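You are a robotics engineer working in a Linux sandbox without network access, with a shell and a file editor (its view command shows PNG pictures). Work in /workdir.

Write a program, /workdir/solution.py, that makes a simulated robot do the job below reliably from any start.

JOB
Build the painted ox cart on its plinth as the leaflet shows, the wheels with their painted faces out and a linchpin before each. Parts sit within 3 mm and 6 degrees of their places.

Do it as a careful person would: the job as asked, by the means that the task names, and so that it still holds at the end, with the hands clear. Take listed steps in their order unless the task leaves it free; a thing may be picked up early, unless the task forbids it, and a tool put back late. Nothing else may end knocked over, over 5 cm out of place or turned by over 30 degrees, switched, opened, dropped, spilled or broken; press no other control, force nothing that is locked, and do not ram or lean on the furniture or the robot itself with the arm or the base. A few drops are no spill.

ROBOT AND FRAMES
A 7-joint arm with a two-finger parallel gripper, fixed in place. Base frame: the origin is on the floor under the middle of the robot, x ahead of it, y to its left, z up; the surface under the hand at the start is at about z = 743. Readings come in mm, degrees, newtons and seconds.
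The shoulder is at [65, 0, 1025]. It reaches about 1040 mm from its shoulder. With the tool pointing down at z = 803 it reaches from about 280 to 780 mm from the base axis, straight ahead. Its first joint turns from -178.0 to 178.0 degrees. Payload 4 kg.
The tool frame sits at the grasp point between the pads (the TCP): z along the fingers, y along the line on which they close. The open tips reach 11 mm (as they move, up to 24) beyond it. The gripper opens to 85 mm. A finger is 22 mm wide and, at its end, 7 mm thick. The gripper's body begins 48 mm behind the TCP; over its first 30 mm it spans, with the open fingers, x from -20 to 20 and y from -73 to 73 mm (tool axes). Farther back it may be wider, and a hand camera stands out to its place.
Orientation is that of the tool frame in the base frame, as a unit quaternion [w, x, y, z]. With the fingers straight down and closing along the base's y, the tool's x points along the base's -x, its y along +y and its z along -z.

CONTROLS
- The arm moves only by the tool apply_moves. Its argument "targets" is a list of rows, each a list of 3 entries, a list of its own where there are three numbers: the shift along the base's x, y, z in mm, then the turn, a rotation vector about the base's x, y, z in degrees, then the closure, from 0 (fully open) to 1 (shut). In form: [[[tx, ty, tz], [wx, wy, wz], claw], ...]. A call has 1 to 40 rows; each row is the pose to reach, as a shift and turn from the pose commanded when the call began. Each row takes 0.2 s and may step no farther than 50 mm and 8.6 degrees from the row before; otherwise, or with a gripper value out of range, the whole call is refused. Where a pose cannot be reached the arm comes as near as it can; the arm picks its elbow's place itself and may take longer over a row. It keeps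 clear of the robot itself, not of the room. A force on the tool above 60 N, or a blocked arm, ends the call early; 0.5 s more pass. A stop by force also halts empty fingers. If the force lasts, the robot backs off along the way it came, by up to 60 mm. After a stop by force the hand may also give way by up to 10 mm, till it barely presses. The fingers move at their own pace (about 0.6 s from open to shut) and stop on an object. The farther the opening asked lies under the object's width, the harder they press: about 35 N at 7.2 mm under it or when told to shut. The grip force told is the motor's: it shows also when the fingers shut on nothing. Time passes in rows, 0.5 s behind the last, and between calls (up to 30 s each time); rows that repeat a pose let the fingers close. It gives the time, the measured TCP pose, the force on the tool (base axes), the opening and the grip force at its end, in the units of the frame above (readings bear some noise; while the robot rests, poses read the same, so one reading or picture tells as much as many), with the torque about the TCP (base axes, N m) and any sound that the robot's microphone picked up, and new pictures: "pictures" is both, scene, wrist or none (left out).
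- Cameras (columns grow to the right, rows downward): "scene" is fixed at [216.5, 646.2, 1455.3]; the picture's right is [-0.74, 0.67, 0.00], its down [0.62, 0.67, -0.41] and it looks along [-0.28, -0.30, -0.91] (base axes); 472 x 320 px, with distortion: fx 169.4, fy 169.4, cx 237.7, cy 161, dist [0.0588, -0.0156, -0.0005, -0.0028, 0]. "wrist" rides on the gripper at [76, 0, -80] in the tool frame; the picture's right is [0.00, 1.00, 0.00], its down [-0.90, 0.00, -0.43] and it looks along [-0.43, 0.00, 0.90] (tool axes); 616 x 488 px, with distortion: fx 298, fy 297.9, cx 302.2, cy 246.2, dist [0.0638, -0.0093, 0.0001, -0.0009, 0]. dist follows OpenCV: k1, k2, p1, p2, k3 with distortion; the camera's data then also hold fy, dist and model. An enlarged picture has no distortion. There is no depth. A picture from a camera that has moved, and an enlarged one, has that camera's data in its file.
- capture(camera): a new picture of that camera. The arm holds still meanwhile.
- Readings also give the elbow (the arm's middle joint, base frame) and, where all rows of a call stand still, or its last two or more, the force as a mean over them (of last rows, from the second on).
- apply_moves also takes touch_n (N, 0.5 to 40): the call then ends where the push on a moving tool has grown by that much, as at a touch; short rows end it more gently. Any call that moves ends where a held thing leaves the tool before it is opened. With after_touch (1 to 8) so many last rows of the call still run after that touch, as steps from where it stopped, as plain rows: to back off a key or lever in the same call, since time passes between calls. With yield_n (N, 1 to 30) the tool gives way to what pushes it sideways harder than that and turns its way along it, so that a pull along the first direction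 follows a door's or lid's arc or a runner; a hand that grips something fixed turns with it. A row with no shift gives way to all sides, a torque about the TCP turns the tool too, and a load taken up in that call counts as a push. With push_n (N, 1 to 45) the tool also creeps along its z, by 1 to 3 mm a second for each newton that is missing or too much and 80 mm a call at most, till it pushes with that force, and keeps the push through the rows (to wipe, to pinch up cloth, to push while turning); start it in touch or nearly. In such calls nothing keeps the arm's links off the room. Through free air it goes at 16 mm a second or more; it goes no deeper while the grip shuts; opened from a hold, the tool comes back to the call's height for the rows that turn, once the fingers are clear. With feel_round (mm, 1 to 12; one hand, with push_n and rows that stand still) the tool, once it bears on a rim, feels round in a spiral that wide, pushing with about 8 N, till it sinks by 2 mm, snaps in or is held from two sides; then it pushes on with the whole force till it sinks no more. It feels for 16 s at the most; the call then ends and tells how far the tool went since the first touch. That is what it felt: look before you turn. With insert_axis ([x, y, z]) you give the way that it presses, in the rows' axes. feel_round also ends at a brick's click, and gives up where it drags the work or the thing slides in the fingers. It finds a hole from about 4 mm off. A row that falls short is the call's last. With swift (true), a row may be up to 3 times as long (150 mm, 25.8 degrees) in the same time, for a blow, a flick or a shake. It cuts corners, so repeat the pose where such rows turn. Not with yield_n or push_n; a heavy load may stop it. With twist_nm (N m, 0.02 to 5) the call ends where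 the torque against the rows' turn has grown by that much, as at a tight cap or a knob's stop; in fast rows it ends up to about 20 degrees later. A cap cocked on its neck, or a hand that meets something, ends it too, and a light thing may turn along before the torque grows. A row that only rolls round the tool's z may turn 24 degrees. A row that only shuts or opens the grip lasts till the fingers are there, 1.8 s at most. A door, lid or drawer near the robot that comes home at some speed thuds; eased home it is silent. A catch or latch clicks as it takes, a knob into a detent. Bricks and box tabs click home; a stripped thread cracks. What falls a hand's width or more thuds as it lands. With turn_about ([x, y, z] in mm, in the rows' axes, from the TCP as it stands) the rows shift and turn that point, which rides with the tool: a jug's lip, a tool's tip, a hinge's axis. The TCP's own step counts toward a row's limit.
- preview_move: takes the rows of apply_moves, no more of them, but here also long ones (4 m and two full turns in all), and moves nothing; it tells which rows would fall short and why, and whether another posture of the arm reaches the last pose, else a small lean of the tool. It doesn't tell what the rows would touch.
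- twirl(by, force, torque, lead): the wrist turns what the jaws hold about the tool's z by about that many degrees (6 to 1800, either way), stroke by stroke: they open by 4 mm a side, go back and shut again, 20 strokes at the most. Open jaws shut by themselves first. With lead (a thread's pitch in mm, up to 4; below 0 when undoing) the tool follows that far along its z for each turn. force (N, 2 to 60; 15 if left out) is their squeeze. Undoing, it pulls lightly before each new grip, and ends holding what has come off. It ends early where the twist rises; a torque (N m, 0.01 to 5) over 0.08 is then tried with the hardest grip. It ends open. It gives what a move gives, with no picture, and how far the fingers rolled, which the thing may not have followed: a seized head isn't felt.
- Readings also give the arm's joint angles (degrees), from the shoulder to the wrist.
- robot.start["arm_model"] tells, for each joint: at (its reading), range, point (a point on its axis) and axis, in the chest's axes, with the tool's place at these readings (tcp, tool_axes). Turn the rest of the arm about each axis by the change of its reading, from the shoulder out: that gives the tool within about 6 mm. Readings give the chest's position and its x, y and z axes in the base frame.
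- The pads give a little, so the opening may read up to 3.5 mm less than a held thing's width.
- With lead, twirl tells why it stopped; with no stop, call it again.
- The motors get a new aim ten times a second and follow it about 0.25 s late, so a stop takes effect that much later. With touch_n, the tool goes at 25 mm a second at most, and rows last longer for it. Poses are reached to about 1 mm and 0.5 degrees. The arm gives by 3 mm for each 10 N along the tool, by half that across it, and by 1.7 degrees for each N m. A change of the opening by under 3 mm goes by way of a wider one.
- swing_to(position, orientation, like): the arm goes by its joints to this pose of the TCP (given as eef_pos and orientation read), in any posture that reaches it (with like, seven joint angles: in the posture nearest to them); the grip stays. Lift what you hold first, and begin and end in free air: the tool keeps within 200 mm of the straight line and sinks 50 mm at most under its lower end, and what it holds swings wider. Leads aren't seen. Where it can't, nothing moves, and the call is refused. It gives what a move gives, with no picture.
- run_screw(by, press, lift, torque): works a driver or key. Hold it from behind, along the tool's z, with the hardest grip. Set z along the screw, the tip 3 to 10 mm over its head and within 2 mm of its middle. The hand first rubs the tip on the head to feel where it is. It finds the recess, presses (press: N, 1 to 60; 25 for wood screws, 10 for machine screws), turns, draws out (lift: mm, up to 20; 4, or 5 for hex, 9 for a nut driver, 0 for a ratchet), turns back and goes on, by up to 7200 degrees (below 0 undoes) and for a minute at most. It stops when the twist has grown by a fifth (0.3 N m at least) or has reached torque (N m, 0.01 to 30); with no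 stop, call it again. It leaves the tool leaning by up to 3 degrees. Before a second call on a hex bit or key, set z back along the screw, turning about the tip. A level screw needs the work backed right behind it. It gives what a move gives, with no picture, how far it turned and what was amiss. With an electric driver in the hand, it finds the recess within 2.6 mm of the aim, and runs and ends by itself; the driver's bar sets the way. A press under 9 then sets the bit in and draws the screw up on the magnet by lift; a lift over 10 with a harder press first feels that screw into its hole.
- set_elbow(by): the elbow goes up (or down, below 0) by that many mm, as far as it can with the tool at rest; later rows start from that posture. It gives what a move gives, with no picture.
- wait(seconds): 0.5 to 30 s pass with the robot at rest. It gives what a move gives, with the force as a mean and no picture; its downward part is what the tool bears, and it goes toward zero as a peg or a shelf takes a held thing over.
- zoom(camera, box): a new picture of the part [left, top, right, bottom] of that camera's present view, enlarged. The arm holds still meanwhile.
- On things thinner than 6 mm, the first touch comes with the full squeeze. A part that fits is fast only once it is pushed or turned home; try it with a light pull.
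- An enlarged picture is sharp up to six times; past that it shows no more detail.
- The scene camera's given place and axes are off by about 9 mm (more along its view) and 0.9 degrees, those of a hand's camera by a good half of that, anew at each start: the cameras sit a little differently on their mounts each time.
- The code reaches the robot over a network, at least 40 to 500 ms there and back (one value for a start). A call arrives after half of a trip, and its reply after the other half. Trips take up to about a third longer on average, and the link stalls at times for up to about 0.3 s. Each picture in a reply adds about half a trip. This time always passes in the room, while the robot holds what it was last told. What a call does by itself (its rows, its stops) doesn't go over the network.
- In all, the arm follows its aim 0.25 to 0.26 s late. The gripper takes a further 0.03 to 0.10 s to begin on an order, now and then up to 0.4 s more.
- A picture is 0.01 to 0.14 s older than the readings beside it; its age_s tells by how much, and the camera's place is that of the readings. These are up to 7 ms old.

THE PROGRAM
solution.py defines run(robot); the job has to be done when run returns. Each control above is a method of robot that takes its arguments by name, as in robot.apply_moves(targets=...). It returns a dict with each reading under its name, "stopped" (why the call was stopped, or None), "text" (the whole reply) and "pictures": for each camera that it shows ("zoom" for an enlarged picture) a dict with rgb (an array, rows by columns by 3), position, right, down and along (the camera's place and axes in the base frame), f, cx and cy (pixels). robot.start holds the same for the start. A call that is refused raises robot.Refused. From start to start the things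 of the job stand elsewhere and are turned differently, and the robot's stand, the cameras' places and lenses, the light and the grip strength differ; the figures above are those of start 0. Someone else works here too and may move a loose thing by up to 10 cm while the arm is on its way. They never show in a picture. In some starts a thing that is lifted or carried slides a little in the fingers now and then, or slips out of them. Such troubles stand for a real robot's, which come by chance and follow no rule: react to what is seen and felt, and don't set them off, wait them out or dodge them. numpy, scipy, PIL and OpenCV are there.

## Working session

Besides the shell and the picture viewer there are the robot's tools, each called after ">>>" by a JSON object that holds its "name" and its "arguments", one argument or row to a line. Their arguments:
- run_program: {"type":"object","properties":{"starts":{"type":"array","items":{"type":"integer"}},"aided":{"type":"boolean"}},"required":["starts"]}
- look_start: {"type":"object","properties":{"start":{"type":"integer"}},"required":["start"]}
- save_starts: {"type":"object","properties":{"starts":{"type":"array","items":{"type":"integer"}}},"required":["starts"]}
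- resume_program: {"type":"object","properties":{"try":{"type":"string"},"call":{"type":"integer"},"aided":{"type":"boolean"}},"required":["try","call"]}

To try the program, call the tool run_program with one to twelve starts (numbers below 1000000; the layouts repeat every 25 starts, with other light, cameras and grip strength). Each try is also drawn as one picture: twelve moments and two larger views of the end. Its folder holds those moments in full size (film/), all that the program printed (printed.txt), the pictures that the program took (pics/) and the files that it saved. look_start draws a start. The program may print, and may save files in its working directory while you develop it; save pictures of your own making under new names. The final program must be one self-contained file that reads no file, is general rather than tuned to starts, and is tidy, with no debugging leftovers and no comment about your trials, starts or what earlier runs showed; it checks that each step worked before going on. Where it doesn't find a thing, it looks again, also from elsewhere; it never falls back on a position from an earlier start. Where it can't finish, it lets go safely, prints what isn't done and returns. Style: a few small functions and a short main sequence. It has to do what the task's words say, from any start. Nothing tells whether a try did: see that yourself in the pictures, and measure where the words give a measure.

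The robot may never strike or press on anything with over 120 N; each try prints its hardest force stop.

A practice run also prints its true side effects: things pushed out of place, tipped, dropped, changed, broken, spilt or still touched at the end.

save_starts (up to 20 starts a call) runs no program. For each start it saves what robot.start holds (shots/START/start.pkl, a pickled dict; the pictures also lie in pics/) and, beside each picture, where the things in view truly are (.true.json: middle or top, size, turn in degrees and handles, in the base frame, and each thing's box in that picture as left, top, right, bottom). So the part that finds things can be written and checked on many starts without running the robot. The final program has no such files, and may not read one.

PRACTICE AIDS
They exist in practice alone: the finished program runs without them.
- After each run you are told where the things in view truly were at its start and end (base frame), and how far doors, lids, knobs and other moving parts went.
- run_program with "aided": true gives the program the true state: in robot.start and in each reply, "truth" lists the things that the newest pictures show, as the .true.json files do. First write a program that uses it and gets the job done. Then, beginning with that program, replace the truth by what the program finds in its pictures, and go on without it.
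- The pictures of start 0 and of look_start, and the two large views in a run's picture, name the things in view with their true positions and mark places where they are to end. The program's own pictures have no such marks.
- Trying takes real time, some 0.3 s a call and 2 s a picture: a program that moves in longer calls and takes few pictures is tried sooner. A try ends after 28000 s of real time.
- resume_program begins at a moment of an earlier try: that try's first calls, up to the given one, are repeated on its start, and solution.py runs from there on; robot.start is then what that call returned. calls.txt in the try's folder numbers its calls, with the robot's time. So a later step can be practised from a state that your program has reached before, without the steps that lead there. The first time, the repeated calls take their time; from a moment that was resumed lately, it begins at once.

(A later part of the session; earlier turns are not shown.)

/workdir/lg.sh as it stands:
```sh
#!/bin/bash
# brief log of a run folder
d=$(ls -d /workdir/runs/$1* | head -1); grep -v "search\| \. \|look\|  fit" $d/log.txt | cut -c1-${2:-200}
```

```bash
cd /workdir && cat src/60_plan*
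```

```text
# ---------------------------------------------------------------- grips and seats

class Kind:
    """How a part may be gripped, how it may lie on the table, and how it goes home.

    The twins are the turns that leave the part the same. It goes home over a depth, the way that its own axes give,
    and it is the point lead that has to be in line. From as near as near, it finds the rest of the way by itself.
    """

    def __init__(self, spots, twins, lying, depth, near, way=(0, 0, -1), lead=(0, 0, 0)):
        self.spots, self.twins, self.lying = spots, twins, lying
        self.depth, self.near, self.way, self.lead = depth, near, np.array(way), np.array(lead)


def turns(step, axis="rz"):
    return [pose(**{axis: angle}) for angle in range(0, 360, step)]


def across(width, frames, cost=0.0, sides=turns(180), room=1000):
    """Spots to grip, the better first: the pads close along each frame's y, on a width, with room under its z."""
    return [(width, cost + 0.4 * rank, frame @ side, room) for rank, frame in enumerate(frames) for side in sides]


def board_spots(*xs):
    return across(5, [pose(x, 0, 45) for x in xs]) + across(61, [pose(z=30.5, rx=90)], 4)


UPRIGHT, ON_SIDE = pose(), pose(rx=90)
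KINDS = {
    "plinth": Kind(across(16, [pose(0, -210, 80, rz=90)]), [], [], 0, 0),
    "axle": Kind(across(20, [pose(x, 0, 14) for x in (0, 25, -25)])
                 + across(49, [pose(x, 0, 28, rz=90) for x in (33.3, -33.3)], 4, room=8)
                 + across(13, [pose(x, 0, 10, rx=roll) for roll in (90, 60, 120) for x in (72, -72)], 8),
                 turns(180), [UPRIGHT, ON_SIDE, pose(rx=-90)], 46, 15),
    "pole": Kind(across(16, [pose(0, y, 7, rz=90 * np.sign(y)) for y in (55, 45, 20, -45, -20, -60)], 0, [pose()])
                 + across(14, [pose(0, y, 7, ry=90) @ pose(rz=90) for y in (0, 20, -20, -50)], 4),
                 [pose(), pose(z=14, ry=180)], [UPRIGHT, pose(ry=90)], 40, 7, lead=(0, 82.5, 7)),
    "bed": Kind(across(40, [pose(0, y, z, rz=90) for z in (29, 38) for y in (0, 25, -25)], room=13), turns(180), [UPRIGHT], 12, 5),
    "wheel": Kind(across(12, [pose(6, rx=roll) @ pose(z=51, rz=90) for roll in (0, 30, -30)])
                  + across(26, [pose(17, ry=90)], 4, turns(30), room=5),
                  turns(15, "rx"), [pose(ry=-90)], 38, 2, way=(-1, 0, 0)),
    "linchpin": Kind(across(12, [pose(z=z) for z in (12, 9, 15)]) + across(38, [pose(z=1, rx=90)], 30),
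                     turns(20), [pose(ry=90)], 18, 6, lead=(0, 0, -16)),
    "stake": Kind(across(18, [pose(z=z) for z in (43, 30)], 0, turns(90)), turns(90), [ON_SIDE], 14, 6,
                  lead=(0, 0, -14)),
    "long board": Kind(board_spots(0, 20, -20, 40, -40), turns(180), [ON_SIDE], 60, 25),
    "short board": Kind(board_spots(0, 12, -12), turns(180), [ON_SIDE], 60, 25),
    "yoke": Kind(across(16, [pose(z=15)]) + across(14, [pose(x, 0, 16.8, rx=90) for x in (35, -35)], 4),
                 turns(180), [UPRIGHT, ON_SIDE], 22, 4),
}

# The leaflet's steps: a part, the part that it sits on, and its seat there.
STEPS = [("axle", "plinth", pose(z=66.8)), ("pole", "axle", pose(0, -82.5, 20)), ("bed", "plinth", pose(z=100.8)),
         *[("wheel", "axle", side @ pose(58.5, 0, 9.7)) for side in turns(180)],
         *[("linchpin", "axle", side @ pose(84, 0, 16.5)) for side in turns(180)],
         *[("stake", "bed", pose(45 * i, 69 * j, 16)) for i, j in FOUR],
         *[("long board", "bed", side @ pose(45, 0, 16, rz=90)) for side in turns(180)],
         *[("short board", "bed", side @ pose(0, 69, 16)) for side in turns(180)],
         ("yoke", "plinth", pose(0, -210, 94.8))]
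PARTS = {name for name, _, _ in STEPS}


class Seat:
    """A place for a part: a pose on a host (None: on the table), which it reaches over a depth along a way."""

    def __init__(self, host, at, depth, near, way=(0, 0, -1), lead=(0, 0, 0), twin=pose(), cost=0.0):
        self.host, self.at, self.twin, self.cost = host, at, twin, cost
        self.depth, self.near, self.own_way, self.lead = depth, near, np.array(way), np.array(lead)

    @property
    def frame(self):
        return self.host.pose if self.host else np.eye(4)

    @property
    def way(self):
        return self.frame[:3, :3] @ self.own_way

    def pose(self, out=0.0):
        """The part's pose on the seat, or a distance before it."""
        at = self.at @ self.twin
        at[:3, 3] -= out * self.own_way
        return self.frame @ at

    def offset(self, at):
        """How far a part at a pose still has to go, and the shift that would bring it in line."""
        miss = put(self.pose(), self.lead) - put(at, self.lead)
        return miss @ self.way, miss - (miss @ self.way) * self.way

    def holds(self, part, out=0.0, tolerance=3.5):
        """Tells whether a part is on the seat, or a distance before it, as any of its twins."""
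        wanted = Thing(part.name, self.pose(out))
        misfit = cKDTree(put(wanted.pose, part.shape.points)).query(put(part.pose, part.shape.sparse))[0].max()
        return length(wanted.middle - part.middle) < tolerance and misfit < tolerance + 2


class PoleSeat(Seat):
    """The pole lies in the axle's notch and points at the plinth's front peg."""

    def __init__(self, plinth, *args, **options):
        super().__init__(*args, **options)
        self.plinth = plinth

    @property
    def frame(self):
        peg_in_host = put(inv(self.host.pose) @ self.plinth.pose, [0, -210, 0])
        return self.host.pose @ pose(rz=heading(peg_in_host) + 90)


def seats_for(bench, name, host_name, at):
    """A step's seat, once for each of the part's twins."""
    kind, host = KINDS[name], next(thing for thing in bench.cart if thing.name == host_name)
    make = partial(PoleSeat, bench.cart[0]) if name == "pole" else Seat
    return [make(host, at, kind.depth, kind.near, at[:3, :3] @ kind.way, kind.lead, twin) for twin in kind.twins]


class Grip:
    """A way to take a part: hold is the tool's pose on it, once the pads have tipped the part by slant.

    The hand comes with the opening and by the way of door, and takes the part off by the shift lift.
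    """

    def __init__(self, part, hold, slant, width, cost):
        self.part, self.hold, self.slant, self.width, self.cost = part, hold, slant, width, cost
        self.opening = self.door = self.lift = None

    @property
    def tool(self):
        return self.part.pose @ self.slant @ self.hold


def lean_of(tool):
    return np.degrees(np.arccos(np.clip(-tool[2, 2], -1, 1)))


def lean_cost(tool):
    return (lean_of(tool) / 25) ** 2 if lean_of(tool) < 97 else np.inf


def strain(arm, tool):
    """What a stretched arm and a far turn of the first joint cost at a pose."""
    joints = arm.joints(tool)
    return (max(35 - joints[3], 0) / 12) ** 2 + (max(joints[0] - 92, 0) / 6) ** 2


def doors(tool):
    """The shifts by which the hand may leave a pose before it rises, with their prices: upward, or backward."""
    upward = [(0, 25 * unit([0, 0, 1] - tool[2, 1] * tool[:3, 1]))] if abs(tool[2, 1]) < 0.6 else []
    return upward + [(by / 50, -by * tool[:3, 2]) for by in (30, 70, 130) if lean_of(tool) > 10]


def way_out(at, door):
    """Some poses on the way from a pose through a door and up."""
    return [motion(door * share + [0, 0, up]) @ at for share, up in ((0.5, 0), (1, 0), (1, 35), (1, 80), (1, 140))]


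def room_at(tools, opening, part, things):
    """The least gap, up to 5, between the hand at these poses and the things; 0 if it touches the part or the table."""
    room = 5
    for tool in tools:
        hand = Thing("hand", tool, hand_shape(opening))
        room = clearance(hand, [MAST, *things], room)
        if room < 1.2 or lowest([hand]) < TABLE or clearance(hand, [part], 0.5) < 0.5:
            return 0
    return room


def room_for(tool, width, part, things):
    """What it costs that the hand is cramped round a part, with the best opening and door for it."""
    best = (np.inf, 0, None)
    for gap, price in ((8, 0), (5, 0.3), (14, 0.6), (22, 1), (3, 1.5)):
        opening = min(width + 2 * gap, 85)
        at_part = room_at([tool], opening, part, things) if price < best[0] else 0
        for toll, door in doors(tool):
            if at_part and price + toll + (5 - at_part) ** 2 / 4 < best[0]:
                if room := min(at_part, room_at(way_out(tool, door), opening, part, things)):
                    best = min(best, (price + toll + (5 - room) ** 2 / 4, opening, door), key=lambda one: one[0])
    return best


def lift_for(grip, things):
    """The price and the shift that take a gripped part off without running it into something."""
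    part = Thing(grip.part.name, grip.part.pose @ grip.slant)
    least = clearance(part, things, 2) - 1.5
    lifts = [(toll, door + [0, 0, 3]) for toll, door in doors(grip.tool)]
    lifts.insert(int(abs(grip.tool[2, 1]) < 0.6), (0, np.array([0, 0, 28.0])))
    free = (lift for lift in lifts
            if all(clearance(Thing(part.name, at), things, 2) > least for at in way_out(part.pose, lift[1])))
    return next(free, (10, lifts[0][1]))


# Where a spot may lie on the pads, the better first: its distance from their middle line and from their tips.
BITES = np.array(sorted(itertools.product(range(-8, 9), np.arange(2.25, 8.1, 0.25)),
                        key=lambda at: -min(11 - abs(at[0]), at[1]) - (at[1] - abs(at[0])) / 100))


def pads_on(width, floors):
    """The tool's pose in a spot's frame, and how deep the pads bite, such that the finger tips clear the floors.

    Each floor is given as its normal and the spot's height over it.
    """
    fits = np.ones(len(BITES), bool)
    for (x, y, z), height in floors:
        fits &= height + BITES @ [x, z] - 11 * abs(x) - (width / 2 + 9) * abs(y) > 1.6
    aside, bite = BITES[fits.argmax()]
    return motion([aside, 0, bite - tip_reach(width)]), min(11 - abs(aside), bite) * fits.any()


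def grips_on(part, tilt):
    """The grips on a part as it lies, in which it is tipped by tilt as the pads close."""
    floor = lowest([part])
    for width, cost, frame, room in KINDS[part.name].spots:
        placed = part.pose @ frame
        pivot = np.r_[placed[:2, 3], floor if width < 6 else placed[2, 3]]
        tip = motion(turn=tilt * unit(np.cross([0, 0, 1], placed[:3, 1])), about=pivot)
        for pitch in range(-180, 180, 10):
            pitched = facing_down(0, pitch)
            spot = tip @ placed @ pitched
            if lean_of(spot) < 72:
                back, bite = pads_on(width, [(spot[2, :3], spot[2, 3] - floor), (pitched[2, :3], room)])
                if bite:
                    yield Grip(part, frame @ pitched @ back, inv(part.pose) @ tip @ part.pose, width,
                               cost + lean_cost(spot) + (tilt / 3) ** 2 + max(4.5 - bite, 0) ** 2 / 4)


def choose_seat(bench, name, hold, width, seats, limit=np.inf):
    """The cheapest of the seats for a part held so: its cost, the seat (or None), and the hand's opening and door."""
    arm, options, best = bench.arm, [], (limit, None, 0, None)
    for seat in seats:
        home = seat.pose() @ hold
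        cost = seat.cost + lean_cost(home)
        if cost < limit and arm.reaches(home) and arm.reaches(seat.pose(seat.depth + 12) @ hold):
            options.append((cost + strain(arm, home), seat, home))
    for cost, seat, home in sorted(options, key=lambda option: option[0]):
        if cost < best[0]:
            price, opening, door = room_for(home, width, Thing(name, seat.pose()), bench.things)
            if cost + price < best[0] and arm.reaches(motion(door) @ home):
                best = (cost + price, seat, opening, door)
    return best


def grip_cost(bench, grip, seats, limit):
    """The whole cost of a grip, with that of the best seat for it if seats are given; inf if it is over the limit."""
    arm, others, cost = bench.arm, bench.besides([grip.part]), grip.cost
    onward = min(seat.cost + lean_cost(seat.pose() @ grip.hold) for seat in seats) if seats else 0
    if cost + onward > limit - 0.01 or not arm.reaches(grip.tool) or not arm.reaches(raised(grip.tool, 25)):
        return np.inf
    price, grip.opening, grip.door = room_for(grip.tool, grip.width, grip.part, others)
    cost += price + strain(arm, grip.tool)
    if cost + onward >= limit:
        return np.inf
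    price, grip.lift = lift_for(grip, others)
    if not seats:
        return cost + price
    onward, seat, *_ = choose_seat(bench, grip.part.name, grip.hold, grip.width, seats, limit - cost - price)
    return cost + price + onward if seat else np.inf


def choose_grip(bench, parts, seats=(), limit=np.inf):
    """The cheapest grip on one of the parts that (if seats are given) can bring it to one of them, or None."""
    best = None
    for tilt in sorted(range(-20, 21, 4), key=abs):
        if (tilt / 3) ** 2 < limit:
            for grip in sorted((grip for part in parts for grip in grips_on(part, tilt)), key=lambda grip: grip.cost):
                if grip.cost < limit and (cost := grip_cost(bench, grip, seats, limit)) < limit:
                    best, limit, grip.cost = grip, cost, cost
    return best


def within_reach(arm, name, seats, shift=(0, 0, 0)):
    """Tells whether a part, in its best grip, can be brought over one of the seats, were they shifted."""
    holds = [KINDS[name].spots[0][2] @ facing_down(0, pitch) @ pose(z=-16) for pitch in (0, 20, -20)]
    return any(arm.reaches(motion(shift) @ seat.pose(seat.depth + 20) @ hold) for seat in seats for hold in holds)


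def standing(name, turn):
    """The pose of a part that is turned so and stands with its middle over the origin."""
    thing = Thing(name, turn)
    return motion(-np.r_[thing.middle[:2], lowest([thing])]) @ turn


def rests_for(bench, name):
    """Free places to set a part down and take a new grip, the better first: in its rack, or on the table."""
    on_end = [at @ standing(name, pose(ry=90)) for _, at in BOARD_SLOTS] if "board" in name else []
    slots = {"board rack": [at for other, at in BOARD_SLOTS if "board" in name] + on_end,
             "stake rack": [at for other, at in STAKE_SOCKETS if other == name],
             "wheel rest": [WHEEL_IN_REST[1][1]] * (name == "wheel")}
    rests = [Seat(rack, motion(turn=[0, 0, turn], about=Thing(name, at).middle) @ at, 18, 6)
             for rack in bench.things for at in slots.get(rack.name, ()) for turn in (0, 180)]
    spot = bench.free_spot()
    rests += [Seat(None, motion(spot) @ turn @ standing(name, lying), 0, 20)
              for lying in KINDS[name].lying for turn in turns(45)]
    others = [thing for thing in bench.things if thing.name != name or thing in bench.cart
              or length(thing.middle[:2] - spot[:2]) > 40]
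    return [rest for rest in rests if clearance(Thing(name, rest.pose(rest.depth + 8)), others) > 5]


def detours_for(bench, name, seats):
    """The rests, once for each of the part's twins, each with the cost of going on from there to one of the seats."""
    detours = []
    for rank, rest in enumerate(rests_for(bench, name)):
        grip = choose_grip(bench, [Thing(name, rest.pose())], seats, 24)
        cost = 5 + (grip.cost if grip else 40 + rank / 4)
        detours += [Seat(rest.host, rest.at, rest.depth, rest.near, twin=twin, cost=cost) for twin in KINDS[name].twins]
    return detours
```

```bash
cd /workdir && cat src/70_build* dev/overlay.py dev/resume.py dev/e_drop.py
```

```text
# ---------------------------------------------------------------- building

def let_go(bench, opening, door, top):
    """Opens the fingers, slides them off through a door and rises over a height."""
    arm = bench.arm
    arm.grip(opening)
    arm.probe(motion(door) @ arm.aim, 4, 8)
    arm.go(*bench.way_up(arm.aim, top + 30))


def grasp(bench, grip):
    """Comes down on a part, looking at it on the way, and shuts the fingers on it."""
    arm, part, views = bench.arm, grip.part, []
    top = highest([part])
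    arm.grip(grip.opening)
    bench.travel(bench.overhead(motion(grip.door) @ grip.tool, bench.ceiling))
    bench.watch(part, views)
    bench.check_around(part, views[-1])
    arm.go(*bench.way_up(motion(grip.door) @ grip.tool, top + 8)[::-1])
    bench.watch(part, views)
    before = motion(grip.door) @ grip.tool
    arm.go(raised(before, max(arm.aim[2, 3] - before[2, 3] - 3, 0)))
    if not (arm.probe(before) or arm.probe(grip.tool)) or length((grip.tool - arm.pose)[:3, 3]) < 2.5:
        arm.grip(0)
        if -4 < arm.width - grip.width < 6:
            return
    bench.doubt(part if part.name in PARTS else bench.group_of(part)[0])
    let_go(bench, grip.opening, grip.door, top)
    raise Setback(f"the fingers did not get hold of the {part.name}")


def fetch(bench, grip, seat):
    """Takes a part in the fingers and, unless it hangs on its way to the seat already, lifts it."""
    arm, part = bench.arm, grip.part
    grasp(bench, grip)
    anchor, untipped = inv(grip.hold), inv(arm.pose) @ part.pose
    anchor = motion((put(inv(arm.pose) @ grip.tool, [0, 0, 0])) * [1, 0, 1]) @ anchor
    tip = turn_between(anchor, untipped)
    bench.take_out(part)
    bench.held = Held(part, anchor, grip.width, SKEWED if length(tip) > 2 else GRIPPED)
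    if not is_hung(part, seat):
        arm.go(motion(grip.lift) @ arm.aim, step=4)
        if length(tip) > 2:
            arm.go(*bench.way_up(arm.aim, TABLE + 50))
            bench.held.track(bench.look(), bench.things, [np.r_[0, 0, 0, tip * share] for share in (0.5, 1)])


def is_hung(part, seat):
    """Tells whether a part that goes home sideways has begun to do so."""
    gap, _ = seat.offset(part.pose)
    return abs(seat.way[2]) < 0.5 and gap < seat.depth and seat.holds(part, gap, 12)


def line_up(bench, seat, out, aside=(0, 0, 0)):
    """Brings the held part to a distance before its seat; backs off a little if it touches something on the way."""
    arm, in_hand = bench.arm, bench.held.at
    tool = motion(aside) @ seat.pose(out) @ inv(in_hand)
    if length(turn_between(arm.pose, tool)) < 0.6:
        tool = arm.shifted_to(tool, put(in_hand, seat.lead))
    if arm.probe(tool, force=5):
        arm.go(motion(-3 * seat.way) @ arm.aim)


def insert(bench, seat):
    """Feeds the held part home. Where it catches, the hand feels for the way in, looks, and lines it up again."""
    arm, held, aside = bench.arm, bench.held, np.zeros(3)

    def offset():
        return seat.offset(arm.pose @ held.at)

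    for _ in range(7):
        line_up(bench, seat, min(max(offset()[0], 0) + 2.5, seat.depth + 3), aside)
        arm.probe(motion((offset()[0] + 2.5) * seat.way) @ arm.aim, step=1.3, force=3)
        caught_at, _ = offset()
        if caught_at > seat.near:
            bench.watch(seat.host, [])
            caught_at, _ = offset()
        if caught_at > seat.near:
            arm.feel_for_hole(seat.way)
            bench.watch(seat.host, [])
        gap, miss = offset()
        note("gap", caught_at, gap, inv(seat.pose()) @ arm.pose @ held.at, held.slid)
        if gap < seat.near and length(miss) < 4:
            return
        aside = -miss * (gap < caught_at - 2 and length(miss) < 3)
    arm.probe(motion((offset()[0] - seat.depth - 15) * seat.way) @ arm.aim, force=15)
    raise Setback(f"the {held.part.name} does not go home")


def carry(bench, seat):
    """Brings the held part before a seat, looking at both on the way."""
    arm, held, views = bench.arm, bench.held, []
    top = highest(bench.group_of(seat.host)) if seat.host else TABLE + 30
    near = seat.pose(seat.depth + 12) @ inv(held.at)
    aside = near[:3, 1] * [1, 1, 0] * np.sign(near[:3, 1] @ (arm.shoulder - near[:3, 3])) * 70
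    bench.travel(bench.overhead(motion(aside) @ near, top + 25))
    bench.watch(seat.host, views)
    arm.go(*bench.way_up(seat.pose(seat.depth + 12) @ inv(held.at), top + 20)[::-1])
    for out in (12, 5):
        line_up(bench, seat, seat.depth + out)
        bench.watch(seat.host, views)


def confirm(bench, part, seat):
    """Clears the doubt about a part that was just let go if the pictures show it there; if need be, from more sides."""
    views = [bench.look()]
    for yaws, least in (((), 0.7), ((50, -50), 0.5)):
        views += bench.close_views(part.middle, yaws, 0, 230)
        if seat.host:
            bench.track(bench.group_of(seat.host), views[-1:])
        part.pose = seat.pose()
        quality = fit([Body([part], SETTLING)], views, bench.things, (4, 2, 1))
        note("confirm", quality, inv(seat.pose()) @ part.pose)
        if quality > least and seat.holds(part, tolerance=3.5 if yaws else 2.5):
            part.pose = rolled_up(part.name, part.pose)
            del bench.doubted[part]
            return


def deliver(bench, targets):
    """Takes the held part to the best of the targets, sets it there and lets go."""
    arm, held = bench.arm, bench.held
    _, seat, opening, door = choose_seat(bench, held.part.name, inv(held.at), held.width, targets)
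    if not seat:
        raise Setback(f"there is no place to set the {held.part.name} down")
    held.hints.append(seat.pose())
    if not is_hung(Thing(held.part.name, arm.pose @ held.at), seat):
        carry(bench, seat)
    insert(bench, seat)
    bench.release(seat.pose())
    let_go(bench, opening, door, highest([held.part]))
    confirm(bench, held.part, seat)


def slide_plinth(bench, shifts):
    """Slides the plinth by its front post, by the first of the shifts that there is room for."""
    arm, cart = bench.arm, bench.cart
    others = [MAST, *bench.besides(cart)]
    free = (shift for shift in shifts
            if all(clearance(Thing(thing.name, motion(shift * share) @ thing.pose), others) > 3
                   for thing in cart for share in (0.3, 0.65, 1)))
    shift, grip = next(free, None), choose_grip(bench, cart[:1])
    if shift is None or grip is None:
        return
    grasp(bench, grip)
    arm.go(motion(shift) @ arm.aim, step=4)
    for thing in cart:
        thing.pose = motion(shift) @ thing.pose
    bench.drawn += shift
    let_go(bench, grip.opening, grip.door, highest(cart))
    bench.watch(cart[0], [])


def bring_into_reach(bench, name, seats):
    """Draws the plinth nearer if a seat is too far out; before the last step, it goes back to near its old place."""
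    arm, drawn = bench.arm, bench.drawn
    if name == STEPS[-1][0] and length(drawn) > 35:
        slide_plinth(bench, [-drawn * share for share in (1, 1 - 30 / length(drawn))])
    if not within_reach(arm, name, seats):
        inward = unit((arm.shoulder - seats[0].pose()[:3, 3]) * [1, 1, 0])
        shifts = (put(pose(rz=turn), size * inward) for size in range(10, 200, 10) for turn in (0, 20, -20, 40, -40))
        slide_plinth(bench, (shift for shift in shifts if within_reach(arm, name, seats, shift - 6 * inward)))


def loose(bench, name):
    return [thing for thing in bench.besides(bench.cart) if thing.name == name]


def plan(bench, name, seats):
    """A grip on a loose part of this name and where it may be taken: to the seats, or to a rest for a better grip."""
    parts, targets = loose(bench, name), seats
    if not (grip := choose_grip(bench, parts, targets, 10.5)):
        targets = seats + detours_for(bench, name, seats)
        grip = choose_grip(bench, parts, targets)
    if not grip:
        raise Setback(f"there is no grip that brings the {name} to its seat")
    note("plan", name, grip.cost, grip.tool, "lean", lean_of(grip.tool), grip.width, grip.opening, grip.slant, len(targets) - len(seats))
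    return grip, targets


def adopt(bench, name, seat):
    """Counts a loose part to the cart if it was seen on the seat; tells whether there was one."""
    for part in loose(bench, name):
        if seat.holds(part):
            bench.take_out(part)
            bench.cart.append(part)
            part.pose = seat.frame @ seat.at
            return True
    return False


def mount(bench, name, host_name, at):
    """Does one step of the leaflet."""
    seats, targets = seats_for(bench, name, host_name, at), []
    for _ in range(12):
        try:
            bench.clear_doubts()
            if adopt(bench, name, seats[0]):
                return
            if not bench.held:
                bring_into_reach(bench, name, seats)
                grip, targets = plan(bench, name, seats)
                fetch(bench, grip, seats[0])
            deliver(bench, targets)
        except Setback as setback:
            print(f"Setback: {setback}.")
            if bench.held and (isinstance(setback, Slip) or bench.arm.width < 1.2):
                fallen = Thing(name, bench.arm.pose @ bench.held.at)
                note("DROPPED", name, fallen.pose)
                bench.release(raised(fallen.pose, bench.table - lowest([fallen])))
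    raise Setback(f"the {name} could not be seated")


def run(robot):
    bench = Bench(robot)
    bench.survey()
    for step in STEPS:
        mount(bench, *step)




# ======== development overlay ========
import pickle, time, os, traceback, warnings
warnings.simplefilter("ignore")
np.set_printoptions(suppress=True, precision=2, linewidth=200)
_LOG = open("log.txt", "w"); _REC = []; _S = dict(n=0, bench=None, calls=0)
def desc(M):
    return '[%.1f %.1f %.1f | %.1f %.1f %.1f]' % (*M[:3, 3], *Rotation.from_matrix(M[:3, :3]).as_euler('xyz', degrees=True))
def _fmt(x):
    if isinstance(x, np.ndarray) and x.shape == (4, 4): return desc(x)
    if isinstance(x, (float, np.floating)): return '%.2f' % x
    return str(x)
def note(*a):
    b = _S['bench']
    _LOG.write('%6.1f c%-3d %s\n' % (b.arm.reading['time'] if b else 0, _S['calls'], ' '.join(map(_fmt, a)))); _LOG.flush()
_print = print
def print(*a):
    note('PRINT', *a); _print(*a)
_init = Bench.__init__
def _binit(self, robot):
    _init(self, robot); _S['bench'] = self
Bench.__init__ = _binit
_call = Arm.call
def _c(self, control, aim, **k):
    try: r = _call(self, control, aim, **k)
    except self.robot.Refused as e:
        note('   REFUSED', control, str(e)[:150], aim, np.round(k.get('like', []))); raise
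    finally: _S['calls'] += 1
    ex = {a: b for a, b in k.items() if a not in ('targets', 'position', 'orientation', 'like')}
    t = k.get('targets')
    note('   .', control[:5], (len(t), np.round(t[-1][0], 1).tolist(), round(t[-1][2], 2)) if t else '', ex or '', self.pose, 'e', (self.pose - aim)[:3, 3].round(1), 'w%.1f' % self.width,
         'F', self.reading.get('ft_force'), (r or '')[:75])
    if (r and 'as much as was asked' not in r) or 'feel_round' in k or 'sound' in self.reading['text'] or 'thud' in self.reading['text']: note('     TEXT', self.reading['text'].replace('\n', ' / ')[:700])
    return r
Arm.call = _c
_look = Bench.look
def _l(self):
    cap = self.arm.robot.capture; got = {}
    class R:
        def __getattr__(s, n): return getattr(rob, n)
        def capture(s, **k):
            got.update(cap(**k)); return got
    rob = self.arm.robot; self.arm.robot = R()
    try: v = _look(self)
    finally: self.arm.robot = rob; _S['calls'] += 1
    _S['n'] += 1; v.n = _S['n']; v.truth = got.get('truth')
    pic = dict(got['pictures']['wrist']); pic['rgb'] = cv2.imencode('.jpg', pic['rgb'], [1, 97, cv2.IMWRITE_JPEG_SAMPLING_FACTOR, cv2.IMWRITE_JPEG_SAMPLING_FACTOR_444])[1]
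    _REC.append(dict(n=v.n, pic=pic, tool=self.arm.pose, width=self.arm.width, truth=v.truth, mount=self.lens.mount, gains=self.lens.gains, call=_S['calls'],
                     groups=[[(t.name, t.pose) for t in g] for g in self.groups], held=self.held and self.held.part.name, in_hand=self.held and self.held.at, anchor=self.held and self.held.anchor, fits=[], doubted=[t.name for t in self.doubted]))
    note('  look', v.n, list(got) if v.n == 1 else '')
    return v
Bench.look = _l
_fit = fit
def fit(bodies, views, scene, *a, **k):
    q = _fit(bodies, views, scene, *a, **k)
    if len(bodies) < 3 and hasattr(views[-1], 'n') and not _S.get('search'):
        for b in bodies:
            note('     fit', [v.n for v in views], b.things[0].name, len(b.things), 'q', b.quality, 'n', b.seen, b.moved)
            _REC[views[-1].n - 1]['fits'].append(([(t.name, t.pose) for t in b.things], b.quality))
    elif len(bodies) > 3:
        note('mount', views[0].lens.mount, views[0].lens.gains, ' '.join('%s %.2f z%.1f;' % (b.things[0].name, b.quality, b.things[0].pose[2, 3] - TABLE) for b in bodies))
    return q
_search = search
def search(kit, *a, **k):
    _S['search'] = 1; r = _search(kit, *a, **k); _S['search'] = 0; note('   search', kit[0][0], r[0], r[1][0].pose if r[1] else ''); return r
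TN = {'yoke': 'ox yoke', 'stake': 'grooved stake', 'long board': 'long cart board', 'short board': 'short cart board', 'wheel': 'cart wheel', 'axle': 'cart axle', 'pole': 'cart pole', 'linchpin': 'linchpin', 'bed': 'cart bed'}
def terr(v, thing):
    t = getattr(v, 'truth', None)
    if not t: return ''
    c = [x for x in (t['things'] if isinstance(t, dict) else t) if x['name'] == TN.get(thing.name)]
    if not c: return 'T?'
    x = min(c, key=lambda x: length(thing.middle - x['centre'])); return 'Terr %s tilt %d' % ((thing.middle - x['centre']).round(1), x['tilt'])
_locate = locate
def locate(name, views, *a):
    _S['search'] = 1; t0 = time.process_time(); r = _locate(name, views, *a); _S['search'] = 0
    _REC[views[-1].n - 1]['fits'].append(([(name, r[1])], r[0]))
    note('locate', name, [v.n for v in views], r[0], r[1], terr(views[-1], Thing(name, r[1])), 't%.0f' % (time.process_time() - t0)); return r
_track = Held.track
def _t(self, view, *a):
    _S['search'] = 1; _track(self, view, *a); _S['search'] = 0
    _REC[view.n - 1]['fits'].append(([(self.part.name, view.riders[1].pose)], 1))
    note('  held', view.n, self.part.name, self.slid.round(1), terr(view, view.riders[1]))
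Held.track = _t
_run = run
def run(robot):
    t0 = time.process_time()
    try: _run(robot)
    except Exception:
        note(traceback.format_exc()); _print(traceback.format_exc()[-400:])
    finally:
        note('cpu', time.process_time() - t0); pickle.dump(_REC, open('rec.pkl', 'wb'))
import glob
def restore(robot, run, call, closure=1.0):
    R = pickle.load(open(sorted(glob.glob(f'/workdir/runs/{run}*'))[0] + '/rec.pkl', 'rb'))
    r = next((r for r in R if r['call'] > call), R[-1])
    b = Bench(robot); b.groups = [[Thing(*t) for t in g] for g in r['groups']]; b.lens.mount = r['mount']; b.lens.gains = r['gains']
    b.arm.closure = closure; _S['calls'] = call
    if r['held']: b.held = Held(Thing(r['held'], r['tool'] @ r['in_hand']), r['anchor'], round(r['width']), GRIPPED)
    b.area = ConvexHull(np.vstack([put(P, SHAPES[n].corners)[:, :2] for g in next(x for x in R if len(x['groups']) > 8)['groups'] for n, P in g])).equations
    return b

import json, resource
def _run(robot):
    b = Bench(robot); arm = b.arm; out = open('drops.txt', 'w'); b.survey()
    rng = np.random.default_rng(int(abs(robot.start['eef_pos'][0] * 1000 + robot.start['ft_force'][0] * 100)))
    note('mem', resource.getrusage(resource.RUSAGE_SELF).ru_maxrss)
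    done = []
    for k, name in enumerate(['yoke', 'stake', 'long board', 'short board', 'stake', 'wheel', 'wheel', 'axle', 'pole', 'linchpin']):
        try:
            parts = [t for t in b.things if t.name == name]
            grip = choose_grip(b, parts, None, 6)
            if not grip: continue
            part = grip.part; grasp(b, grip); b.set_apart(part); p0 = part.middle
            arm.go(withdrawn(arm.aim, 25), step=4)
            if k == 6:
                d = put(pose(rz=rng.uniform(0, 360)), [1, 0, 0]); d = unit(unit((b.cart[0].middle - p0) * [1, 1, 0]) * .3 + d)
                way = [motion(d * s + [0, 0, 8]) @ arm.aim for s in np.arange(20, 101, 20)]; at = rng.integers(1, 4); h = -1
            else:
                at = rng.integers(0, 7); way = [raised(arm.aim, s) for s in np.arange(20, 161, 20)]; h = 25 + 20 * at + 20
            rows = [[(t - arm.aim)[:3, 3].tolist(), [0, 0, 0], 1.0 if i < at else 1 - (grip.width + 14) / 85] for i, t in enumerate(way)]
            arm.closure = rows[-1][2]; arm.call('apply_moves', way[-1], targets=rows); arm.follow([arm.aim] * 15)
            views = b.close_views(np.r_[p0[:2], TABLE + 15], [(0, 0, 330), (80, 0, 330), (-80, 0, 330)])
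            out.write(json.dumps(dict(name=name, h=int(h), p0=p0.tolist(), views=[v.n for v in views])) + '\n'); out.flush()
        except Exception as s:
            note('ERR', traceback.format_exc())
    note('mem', resource.getrusage(resource.RUSAGE_SELF).ru_maxrss)
```

```bash
cd /workdir && ls runs/023_start15 && cat runs/023_start15/printed.txt | head -60 && ./lg.sh 023_start15 170 | head -120
```

```text
calls.txt
film
film.png
log.txt
pics
printed.txt
rec.pkl
solution.py
Looking for the bed.
Looking for the bed.
Looking for the bed.
Looking for the bed.
Looking for the bed.
Setback: a part slipped out of the fingers.
Looking for the wheel.
Setback: the yoke is not where it was.
Looking for the yoke.
Setback: a part slipped out of the fingers.
Looking for the linchpin.
Setback: a part slipped out of the fingers.
Looking for the linchpin.
Setback: a part slipped out of the fingers.
Looking for the long board.
  65.2 c19  mount [-7.4 2.4 -7.8 | -0.2 0.2 0.2] [1.04 1.02 1.01] plinth 0.85 z0.2; axle 0.95 z0.2; pole 0.94 z0.6; bed 0.91 z0.3; yoke 0.88 z0.8; board rack 0.84 z0.9; s
  65.2 c19  mount [-7.3 2.4 -7.8 | -0.2 0.2 0.2] [1.04 1.02 1.01] plinth 0.85 z0.2; axle 0.96 z0.2; pole 0.95 z0.6; bed 0.91 z0.3; yoke 0.89 z0.9; board rack 0.84 z0.9; s
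  65.2 c19  plan axle 8.28 [724.5 -390.5 789.2 | 180.0 20.0 162.5] lean 20.00 49 55 [0.0 0.0 0.0 | 0.0 0.0 0.0] 0
 129.3 c36    held 12 axle [-0.6  0.2  0.7 -0.1 -0.2 -0.2] Terr [-1.3 -0.1  0.3] tilt 0
 133.6 c39    held 13 axle [-0.6  0.1  1.1 -0.  -0.1 -0. ] Terr [-1.9  0.  -1. ] tilt 0
 135.7 c41    held 14 axle [-1.   0.1  1.6  0.   0.1 -0. ] Terr [-1.8 -0.2 -0.2] tilt 0
 139.0 c44    held 15 axle [-0.2  0.2  0.8 -0.  -0.3 -0.1] Terr [-1.6 -0.2 -0. ] tilt 0
 150.8 c45       TEXT time: 150.8 / eef_pos: [589.3, -101.1, 857.1] / orientation: [0.01, 0.982, 0.058, -0.178] / ft_force: [0.2, -0.4, 0.0] / mean force: [-0.05, -0.07, 
 150.8 c46    held 16 axle [-0.4  0.3  0.8 -0.3  0.  -0.1] Terr [-1.  -0.5 -0.6] tilt 0
 150.8 c46  gap 45.30 0.80 [-0.5 -0.9 0.8 | -0.5 -0.2 0.7] [-0.37  0.31  0.8  -0.27  0.03 -0.11]
 155.9 c50  confirm 0.92 [0.1 -0.6 -0.8 | -0.3 -0.1 0.6]
 155.9 c50  plan pole 0.00 [482.5 -212.7 769.9 | 180.0 0.0 -1.7] lean 0.00 16 32 [0.0 0.0 0.0 | 0.0 0.0 -0.0] 0
 175.5 c63    held 20 pole [ 0.3  0.6 -1.   0.2 -1.1  0.4] Terr [-0.9  0.   2.9] tilt 0
 178.7 c66    held 21 pole [ 0.1  0.5 -0.8  0.2 -1.3  0.3] Terr [-0.4 -0.6  3.1] tilt 2
 180.7 c68    held 22 pole [-0.1  0.5 -1.6 -0.2 -1.6  0.3] Terr [-0.9 -0.3  3.7] tilt 2
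 188.9 c71    held 23 pole [-0.   0.7  0.7  0.2 -5.3  0. ] Terr [-0.6 -1.2 -2.1] tilt 6
 188.9 c71  gap 4.14 4.14 [0.3 -1.6 10.3 | -4.3 -0.1 0.4] [-0.01  0.7   0.68  0.21 -5.31  0.  ]
 193.8 c75  confirm 0.79 [1.4 -1.5 0.3 | -0.0 0.0 0.7]
 193.8 c75  plan bed 0.00 [464.8 -497.2 787.3 | 180.0 0.0 42.8] lean 0.00 40 56 [0.0 0.0 0.0 | 0.0 0.0 -0.0] 0
 219.8 c89    held 27 bed [ 0.7  0.6  0.8 -0.5 -0.2  0.1] Terr [-0.4 -0.6 -0.1] tilt 0
 224.1 c92    held 28 bed [ 0.3  0.6  0.7 -0.6 -0.1  0. ] Terr [-0.6 -0.9 -0.2] tilt 1
 226.3 c94    held 29 bed [ 0.5  0.5  1.3 -0.4 -0.3  0. ] Terr [-0.5 -0.3  0.2] tilt 1
 230.8 c97    held 30 bed [ 0.1  0.6  0.9 -0.7 -1.   0. ] Terr [-0.1 -0.2 -0.2] tilt 1
 237.8 c98       TEXT time: 237.8 / eef_pos: [587.2, -67.8, 891.0] / orientation: [-0.001, 0.998, 0.055, -0.025] / ft_force: [1.1, 0.0, -1.7] / mean force: [0.66, -0.23, 
 237.8 c99    held 31 bed [ 0.7  0.6  0.8 -0.4 -2.5  0.1] Terr [-0.1 -0.3  0. ] tilt 5
 237.8 c99  gap 8.15 1.50 [0.0 -0.8 1.5 | -5.4 -0.1 0.1] [ 0.69  0.56  0.79 -0.39 -2.5   0.09]
 243.0 c103 confirm 0.43 [-0.2 0.3 -0.3 | -0.3 0.2 -0.0]
 253.4 c108 confirm 0.89 [-0.1 -0.9 0.5 | -5.4 -0.0 0.1]
 253.4 c108 PRINT Looking for the bed.
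 271.5 c114 locate bed [35, 36, 37] 0.89 [584.8 -68.4 845.4 | -6.0 -0.0 -83.7] Terr [-0.6 -1.1  0.2] tilt 6 t7
 290.1 c120 locate bed [38, 39, 40] 0.86 [584.8 -68.5 845.7 | -6.0 -0.0 -83.7] Terr [-0.6 -1.2  0.5] tilt 6 t8
 290.1 c120 plan bed 0.06 [589.3 -67.9 888.9 | 180.0 6.0 6.3] lean 6.05 40 56 [0.0 -0.0 0.0 | 0.0 0.0 0.0] 0
 315.7 c132   held 43 bed [ 0.4  0.7  0.9 -0.6 -0.3  0. ] Terr [-0.2 -0.3 -0.5] tilt 0
 320.1 c135   held 44 bed [ 0.1  0.6  0.6 -0.4 -0.2  0.1] Terr [-0.6 -0.4 -0.5] tilt 1
 322.3 c137   held 45 bed [ 0.6  0.6  0.4 -0.5 -0.2  0.1] Terr [-0.2 -0.5 -0.3] tilt 1
 326.5 c140   held 46 bed [ 0.8  0.6  0.6 -0.5 -1.   0.1] Terr [-0.  -0.6  0.2] tilt 1
 340.8 c141      TEXT time: 340.8 / eef_pos: [586.1, -67.4, 889.8] / orientation: [0.001, 0.998, 0.054, -0.015] / ft_force: [1.6, 0.4, -2.0] / mean force: [1.05, 0.23, 0.
 340.8 c142   held 47 bed [ 0.5  0.5  0.5 -0.4 -2.6  0. ] Terr [-0.8 -0.9 -0.4] tilt 4
 340.8 c142 gap 8.54 2.00 [-0.2 -0.7 2.0 | -4.3 -0.4 -0.0] [ 0.52  0.54  0.47 -0.42 -2.62  0.02]
 346.1 c146 confirm 0.54 [-0.5 0.4 -0.1 | -0.2 0.3 0.0]
 356.5 c151 confirm 0.91 [-0.1 -0.8 0.5 | -5.0 -0.1 -0.0]
 356.5 c151 PRINT Looking for the bed.
 374.6 c157 locate bed [51, 52, 53] 0.89 [584.8 -68.2 845.2 | -5.4 -0.1 -83.8] Terr [ 0.1 -1.   0.1] tilt 5 t9
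 395.4 c163 locate bed [54, 55, 56] 0.85 [584.8 -68.3 845.3 | -5.5 -0.1 -83.8] Terr [ 0.2 -1.   0.2] tilt 5 t8
 395.4 c163 plan bed 0.05 [589.0 -67.8 888.5 | 179.9 5.5 6.2] lean 5.55 40 56 [0.0 -0.0 0.0 | -0.0 0.0 -0.0] 0
 420.8 c175   held 59 bed [-0.3  0.6  0.6 -1.2  0.1  0.4] Terr [-0.2 -0.2 -0.2] tilt 0
 425.2 c178   held 60 bed [-0.1  0.5  0.3 -0.2 -0.1  0.3] Terr [ 0.  -1.3 -0.2] tilt 1
 427.4 c180   held 61 bed [ 0.2  0.5  0.5 -0.9  0.1  0.2] Terr [-0.5 -0.1 -0.1] tilt 0
 431.9 c183   held 62 bed [-0.3  0.6  0.2 -0.8 -0.8  0.3] Terr [-0.5 -0.9 -0.4] tilt 1
 446.4 c184      TEXT time: 446.4 / eef_pos: [587.0, -68.6, 888.9] / orientation: [-0.003, 0.998, 0.057, -0.014] / ft_force: [0.2, 0.4, -3.4] / mean force: [0.87, 0.11, 0
 446.4 c185   held 63 bed [ 0.3  0.6  0.3 -0.6 -3.3  0.2] Terr [-0.2 -0.1 -0. ] tilt 5
 446.4 c185 gap 6.96 0.43 [1.0 -0.8 0.4 | -4.9 -0.2 0.6] [ 0.3   0.63  0.32 -0.58 -3.27  0.21]
 451.6 c189 confirm 0.56 [0.5 0.1 -0.5 | -0.6 0.2 0.3]
 462.3 c194 confirm 0.89 [0.8 -0.7 0.4 | -4.5 0.0 0.3]
 462.3 c194 PRINT Looking for the bed.
 480.4 c200 locate bed [67, 68, 69] 0.88 [585.0 -69.3 845.1 | -5.0 0.0 -83.7] Terr [ 0.2 -1.1 -0. ] tilt 5 t7
 499.3 c206 locate bed [70, 71, 72] 0.86 [584.9 -69.3 845.4 | -5.1 0.1 -83.7] Terr [ 0.1 -1.1  0.3] tilt 5 t9
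 499.3 c206 plan bed 0.04 [588.7 -68.9 888.7 | -179.9 5.1 6.3] lean 5.05 40 56 [0.0 -0.0 0.0 | 0.0 0.0 -0.0] 0
 526.1 c218   held 75 bed [ 0.1  0.6  5.4 -0.5 -0.1  0. ] Terr [-0.7 -0.5 -0.4] tilt 0
 530.5 c221   held 76 bed [ 0.4  0.6  5.1 -0.4 -0.   0. ] Terr [-0.7 -0.4  0.1] tilt 0
 532.6 c223   held 77 bed [ 0.4  0.6  5.3 -0.5 -0.1  0. ] Terr [-0.6 -0.1 -0.3] tilt 0
 537.1 c226   held 78 bed [ 0.3  0.5  5.  -0.6 -0.6  0. ] Terr [-0.7 -0.8  0.2] tilt 1
 543.8 c227      TEXT time: 543.8 / eef_pos: [587.8, -68.5, 894.4] / orientation: [-0.002, 0.999, 0.051, -0.019] / ft_force: [1.4, 0.4, -1.5] / mean force: [0.48, -0.45, 
 543.8 c228   held 79 bed [ 0.4  0.6  5.1 -0.6 -2.4  0.1] Terr [-0.4 -0.1  0.2] tilt 4
 543.8 c228 gap 6.55 0.67 [0.4 -0.5 0.7 | -4.5 -0.3 0.1] [ 0.42  0.58  5.06 -0.6  -2.36  0.09]
 549.1 c232 confirm 0.57 [0.2 1.0 -0.5 | -0.5 0.3 -0.2]
 559.4 c237 confirm 0.89 [-0.2 -0.6 0.6 | -4.2 -0.0 0.0]
 559.4 c237 PRINT Looking for the bed.
 577.7 c243 locate bed [83, 84, 85] 0.89 [584.8 -69.6 844.7 | -4.8 0.0 -84.3] Terr [-0.1 -0.4 -0.4] tilt 5 t8
 597.5 c249 locate bed [86, 87, 88] 0.86 [584.9 -69.7 845.1 | -4.8 0.0 -84.3] Terr [-0.  -0.5  0. ] tilt 5 t9
 597.5 c249 plan bed 0.04 [588.5 -69.4 888.4 | -180.0 4.8 5.7] lean 4.78 40 56 [0.0 0.0 0.0 | -0.0 0.0 -0.0] 0
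 623.5 c261   held 91 bed [ 0.1  0.7  0.1 -0.6 -0.1  0. ] Terr [-0.2 -0.7  0.1] tilt 0
 628.0 c264   held 92 bed [ 0.   0.5  0.6 -0.4 -0.  -0. ] Terr [-0.5 -0.6  0.1] tilt 0
 630.3 c266   held 93 bed [-0.1  0.6  0.7 -0.9 -0.   0. ] Terr [-0.4 -0.9  0.1] tilt 0
 634.8 c269   held 94 bed [-0.1  0.7  0.3 -0.6 -0.9  0. ] Terr [-0.6 -1.1 -0.4] tilt 1
 651.4 c270      TEXT time: 651.4 / eef_pos: [587.5, -67.6, 888.3] / orientation: [0.0, 0.998, 0.054, -0.018] / ft_force: [0.0, -1.0, -1.4] / mean force: [0.19, -0.28, 0.
 651.4 c271   held 95 bed [ 0.1  0.6  0.4 -0.6 -2.4  0. ] Terr [-0.2 -0.3 -0.3] tilt 4
 651.4 c271 gap 5.93 0.13 [-0.1 -0.1 0.1 | -4.5 -0.5 0.5] [ 0.1   0.65  0.4  -0.58 -2.42  0.03]
 656.6 c275 confirm 0.55 [-0.5 0.2 -0.3 | -0.3 0.3 0.1]
 666.8 c280 confirm 0.90 [-1.4 -0.4 0.2 | -4.1 0.1 0.3]
 666.8 c280 PRINT Looking for the bed.
 685.0 c286 locate bed [99, 100, 101] 0.88 [585.2 -68.7 845.2 | -4.4 -0.0 -83.9] Terr [ 0.1 -0.5  0.2] tilt 4 t9
 705.8 c292 locate bed [102, 103, 104] 0.87 [585.0 -68.7 845.1 | -4.4 0.0 -83.9] Terr [-0.1 -0.5  0. ] tilt 4 t10
 705.8 c292 plan bed 0.03 [588.3 -68.4 888.4 | -180.0 4.4 6.1] lean 4.43 40 56 [0.0 -0.0 -0.0 | 0.0 0.0 0.0] 0
 733.4 c304   held 107 bed [ 0.1  0.7  0.2 -0.7 -0.2 -0. ] Terr [-0.8 -0.7  0.3] tilt 0
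 737.8 c307   held 108 bed [-0.1  0.6  0.6 -0.4 -0.3 -0. ] Terr [ 0.2 -1.  -0. ] tilt 0
 740.1 c309   held 109 bed [ 0.   0.6  0.4 -0.4 -0.2  0. ] Terr [-0.8 -0.8 -0.2] tilt 0
 744.4 c312   held 110 bed [ 0.   0.5 -0.  -0.4 -1.  -0. ] Terr [-0.1 -0.9  0.1] tilt 1
 753.4 c313      TEXT time: 753.4 / eef_pos: [584.0, -69.1, 887.9] / orientation: [-0.002, 0.998, 0.054, 0.014] / ft_force: [0.7, -0.2, -0.8] / mean force: [0.14, 0.62, 0
 753.4 c314   held 111 bed [ 0.2  0.6  0.4 -0.4 -1.7 -0. ] Terr [-0.3 -0.6 -0.1] tilt 0
 753.4 c314 gap 5.50 -0.73 [0.6 -0.8 -0.7 | -0.1 -0.3 0.6] [ 0.2   0.61  0.4  -0.45 -1.72 -0.03]
 758.7 c318 confirm 0.91 [0.7 -1.0 -0.8 | -0.2 0.0 0.1]
 758.7 c318 plan wheel 0.66 [411.9 -334.2 872.1 | -180.0 0.0 -166.6] lean 0.00 12 28 [0.0 0.0 0.0 | 0.0 0.0 -0.0] 0
 783.6 c330   held 115 wheel [ 0.1 -0.3  0.2 -0.1 -0.   0.3] Terr [ 0.2 -0.6 -0.1] tilt 90
 794.5 c333   held 116 wheel [-0.1 -0.3  0.6 -0.1 -0.1 -0. ] Terr [-0.1 -0.4  0.3] tilt 90
 796.5 c335   held 117 wheel [-0.1 -0.   0.2  0.2 -0.3  0.2] Terr [ 0.  -0.5 -0.3] tilt 90
 805.6 c337 gap -0.98 -0.98 [-1.0 -0.3 -0.1 | -0.0 -0.4 -0.1] [-0.09 -0.05  0.18  0.18 -0.34  0.22]
 810.1 c341 confirm 0.71 [-0.3 -0.3 -0.5 | -0.0 -0.6 0.5]
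 839.9 c357 plan wheel 0.66 [350.1 73.9 872.1 | 180.0 0.0 -179.8] lean 0.00 12 28 [-0.0 0.0 0.0 | 0.0 0.0 0.0] 0
 871.9 c370   held 124 wheel [-0.2  0.5  0.4 -0.4 -0.1  0.7] Terr [-1.3  5.7  0.5] tilt 89
 883.0 c373   held 125 wheel [ 0.3  0.1 -3.   0.   0.7  0.2] Terr [ 0.4  5.8 10.4] tilt 90
 885.3 c375   held 126 wheel [ 0.7  0.2 -7.8  0.1  1.3  0.3] Terr [ 1.3  5.9 15.8] tilt 90
 891.1 c377 PRINT Setback: a part slipped out of the fingers.
 891.1 c377 DROPPED wheel [570.5 12.2 820.2 | -0.2 0.1 96.5]
 891.1 c377 PRINT Looking for the wheel.
 908.8 c384 locate wheel [127, 128, 129] 0.88 [564.7 45.5 800.1 | 0.0 20.1 -84.1] Terr [-0.5 -0.9  1. ] tilt 110 t4
 931.5 c395 locate wheel [130, 131, 132] 0.80 [564.7 45.5 799.7 | 0.0 20.3 -84.4] Terr [-0.5 -0.8  0.6] tilt 110 t7
 931.5 c395 plan wheel 2.87 [567.5 17.8 861.2 | 163.7 -0.0 -174.4] lean 16.26 12 28 [3.6 0.0 -0.3 | -0.0 -4.0 -0.0] 0
 956.1 c400 PRINT Setback: the yoke is not where it was.
 956.1 c400 PRINT Looking for the yoke.
 981.5 c407 locate yoke [134, 135, 136] 0.90 [532.1 89.6 743.8 | -0.0 0.0 -177.0] T? t3
1005.3 c418 locate yoke [137, 138, 139] 1.08 [532.2 89.6 743.8 | -0.0 0.0 2.9] T? t4
1005.3 c418 plan wheel 2.86 [567.7 18.1 861.2 | 163.7 0.0 -174.1] lean 16.26 12 28 [3.6 0.0 -0.3 | -0.0 -4.0 0.0] 0
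1035.7 c430   held 142 wheel [ 0.3 -0.4 -0.8 -1.8  0.3 -0.4] Terr [-0.5 -1.   1.4] tilt 108
1047.0 c433   held 143 wheel [-0.2  0.8  7.3 -0.4 -0.5 -0.4] Terr [-0.4 -0.8  3.2] tilt 88
1057.9 c436   held 144 wheel [-0.5  1.  10.5  0.  -0.5  0.2] Terr [-0.1 -0.8 -0.5] tilt 90
1060.2 c438   held 145 wheel [-0.6  0.9 10.8 -0.  -0.7  0.2] Terr [-0.6 -0.9 -0.6] tilt 90
1069.7 c440 gap -0.37 -0.37 [-0.4 0.2 -0.2 | 0.3 -0.2 -0.1] [-0.6   0.9  10.82 -0.05 -0.72  0.22]
1074.0 c444 confirm 0.88 [-0.5 -0.1 -0.2 | -0.0 0.1 -0.2]
1074.0 c444 plan linchpin 7.77 [331.9 152.5 772.1 | 180.0 30.0 117.6] lean 30.00 12 28 [0.0 0.0 0.0 | 0.0 0.0 -0.0] 0
```

```bash
cd /workdir && cat dev/show.py && python dev/show.py 023_start15 24,31,35,36,38,39 3 1.0 raw 2>&1 | tail -3; grep -n "c9[3-9] \|c10[0-3] " runs/023_start15/log.txt | grep -v "  fit" | cut -c1-260
```

```text
from util import *
R=loadrec(sys.argv[1]); ims=[]; raw='raw' in sys.argv
for n in map(int,sys.argv[2].split(',')):
    r=R[n-1]; b=bench_at(r); v=view_at(r,b); th=b.things
    for things,q in r['fits']:
        for name,P in things:
            c=[t for t in th+v.riders if t.name==name]
            if c: min(c,key=lambda t:length((t.pose-P)[:3,3])).pose=P
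    im=draw(v,[] if raw else [t for t in th+v.riders[1:] if t.name!='leaflet'],th,int(sys.argv[4]) if len(sys.argv)>4 else 1)
    cv2.putText(im,str(n),(5,20),0,.7,(255,255,0),2); ims.append(im)
mont(ims,'../tmp/a.png',int(sys.argv[3]) if len(sys.argv)>3 else 3)
    im=draw(v,[] if raw else [t for t in th+v.riders[1:] if t.name!='leaflet'],th,int(sys.argv[4]) if len(sys.argv)>4 else 1)
                                                                                  ~~~^^^^^^^^^^^^^
ValueError: invalid literal for int() with base 10: '1.0'
179: 226.3 c93     . apply (3, [0.1, 0.0, -7.1], 1.0) {'touch_n': 5} [584.9 -68.0 906.7 | -179.5 -0.0 6.3] e [-0.1 -0.1  0.2] w40.1 F [-0.2, -1.2, -1.7] 
180: 226.3 c94    look 29 
181: 226.3 c94    held 29 bed [ 0.5  0.5  1.3 -0.4 -0.3  0. ] Terr [-0.5 -0.3  0.2] tilt 1
184: 228.5 c95     . apply (1, [-0.1, -0.2, -1.4], 1.0) {'touch_n': 5} [584.7 -67.8 904.2 | -179.4 0.1 6.3] e [-0.2  0.3 -0.9] w40.1 F [0.2, -0.5, -1.8] 
185: 230.8 c96     . apply (13, [0.0, 0.0, -16.6], 1.0) {'touch_n': 3} [585.7 -67.8 897.9 | -179.5 -0.0 6.3] e [0.8 0.3 9.4] w40.1 F [-0.7, 0.7, -1.4] stopped in row 8: the force on the tool changed by as much as was asked; th
186: 230.8 c97    look 30 
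187: 230.8 c97    held 30 bed [ 0.1  0.6  0.9 -0.7 -1.   0. ] Terr [-0.1 -0.2 -0.2] tilt 1
189: 237.8 c98     . apply (2, [0.0, 0.0, 0.0], 1.0) {'push_n': 2.5, 'feel_round': 3, 'insert_axis': [0.0, 0.0, -0.9999999999999999]} [587.2 -67.8 891.0 | -179.7 2.9 6.3] e [ 2.3  0.3 -6.9] w40.1 F [1.1, 0.0, -1.7] stopped in row 2: it sank and bears again, or
190: 237.8 c98       TEXT time: 237.8 / eef_pos: [587.2, -67.8, 891.0] / orientation: [-0.001, 0.998, 0.055, -0.025] / ft_force: [1.1, 0.0, -1.7] / mean force: [0.66, -0.23, 0.25] / ft_torque: [-0.01, -0.02, -0.03] / gripper_width: 40.1 / grasp_force: 43.3 / j
191: 237.8 c99    look 31 
192: 237.8 c99    held 31 bed [ 0.7  0.6  0.8 -0.4 -2.5  0.1] Terr [-0.1 -0.3  0. ] tilt 5
194: 237.8 c99  gap 8.15 1.50 [0.0 -0.8 1.5 | -5.4 -0.1 0.1] [ 0.69  0.56  0.79 -0.39 -2.5   0.09]
195: 239.8 c100    . apply (2, [0.0, 0.0, 0.0], 0.34)  [587.2 -67.7 891.5 | -179.7 2.7 6.4] e [0.  0.1 0.5] w56.2 F [0.0, 0.0, -0.4] 
196: 241.9 c101    . apply (7, [0.0, 0.0, 25.0], 0.34) {'touch_n': 8} [586.9 -67.9 916.2 | -179.7 2.7 6.4] e [-0.3 -0.1  0.2] w56.2 F [-0.6, -0.1, -0.1] 
197: 243.0 c102    . apply (2, [0.0, 0.0, 29.0], 0.34)  [587.5 -67.6 945.9 | -179.7 2.7 6.3] e [0.3 0.2 0.9] w56.2 F [1.0, 0.4, -1.1] 
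198: 243.0 c103   look 32 
201: 243.0 c103 confirm 0.43 [-0.2 0.3 -0.3 | -0.3 0.2 -0.0]
```

```bash
cd /workdir/dev && python show.py 023_start15 24,31,33,34,38,39 3 1 raw 2>&1 | tail -3
```

```text
(no output)
```

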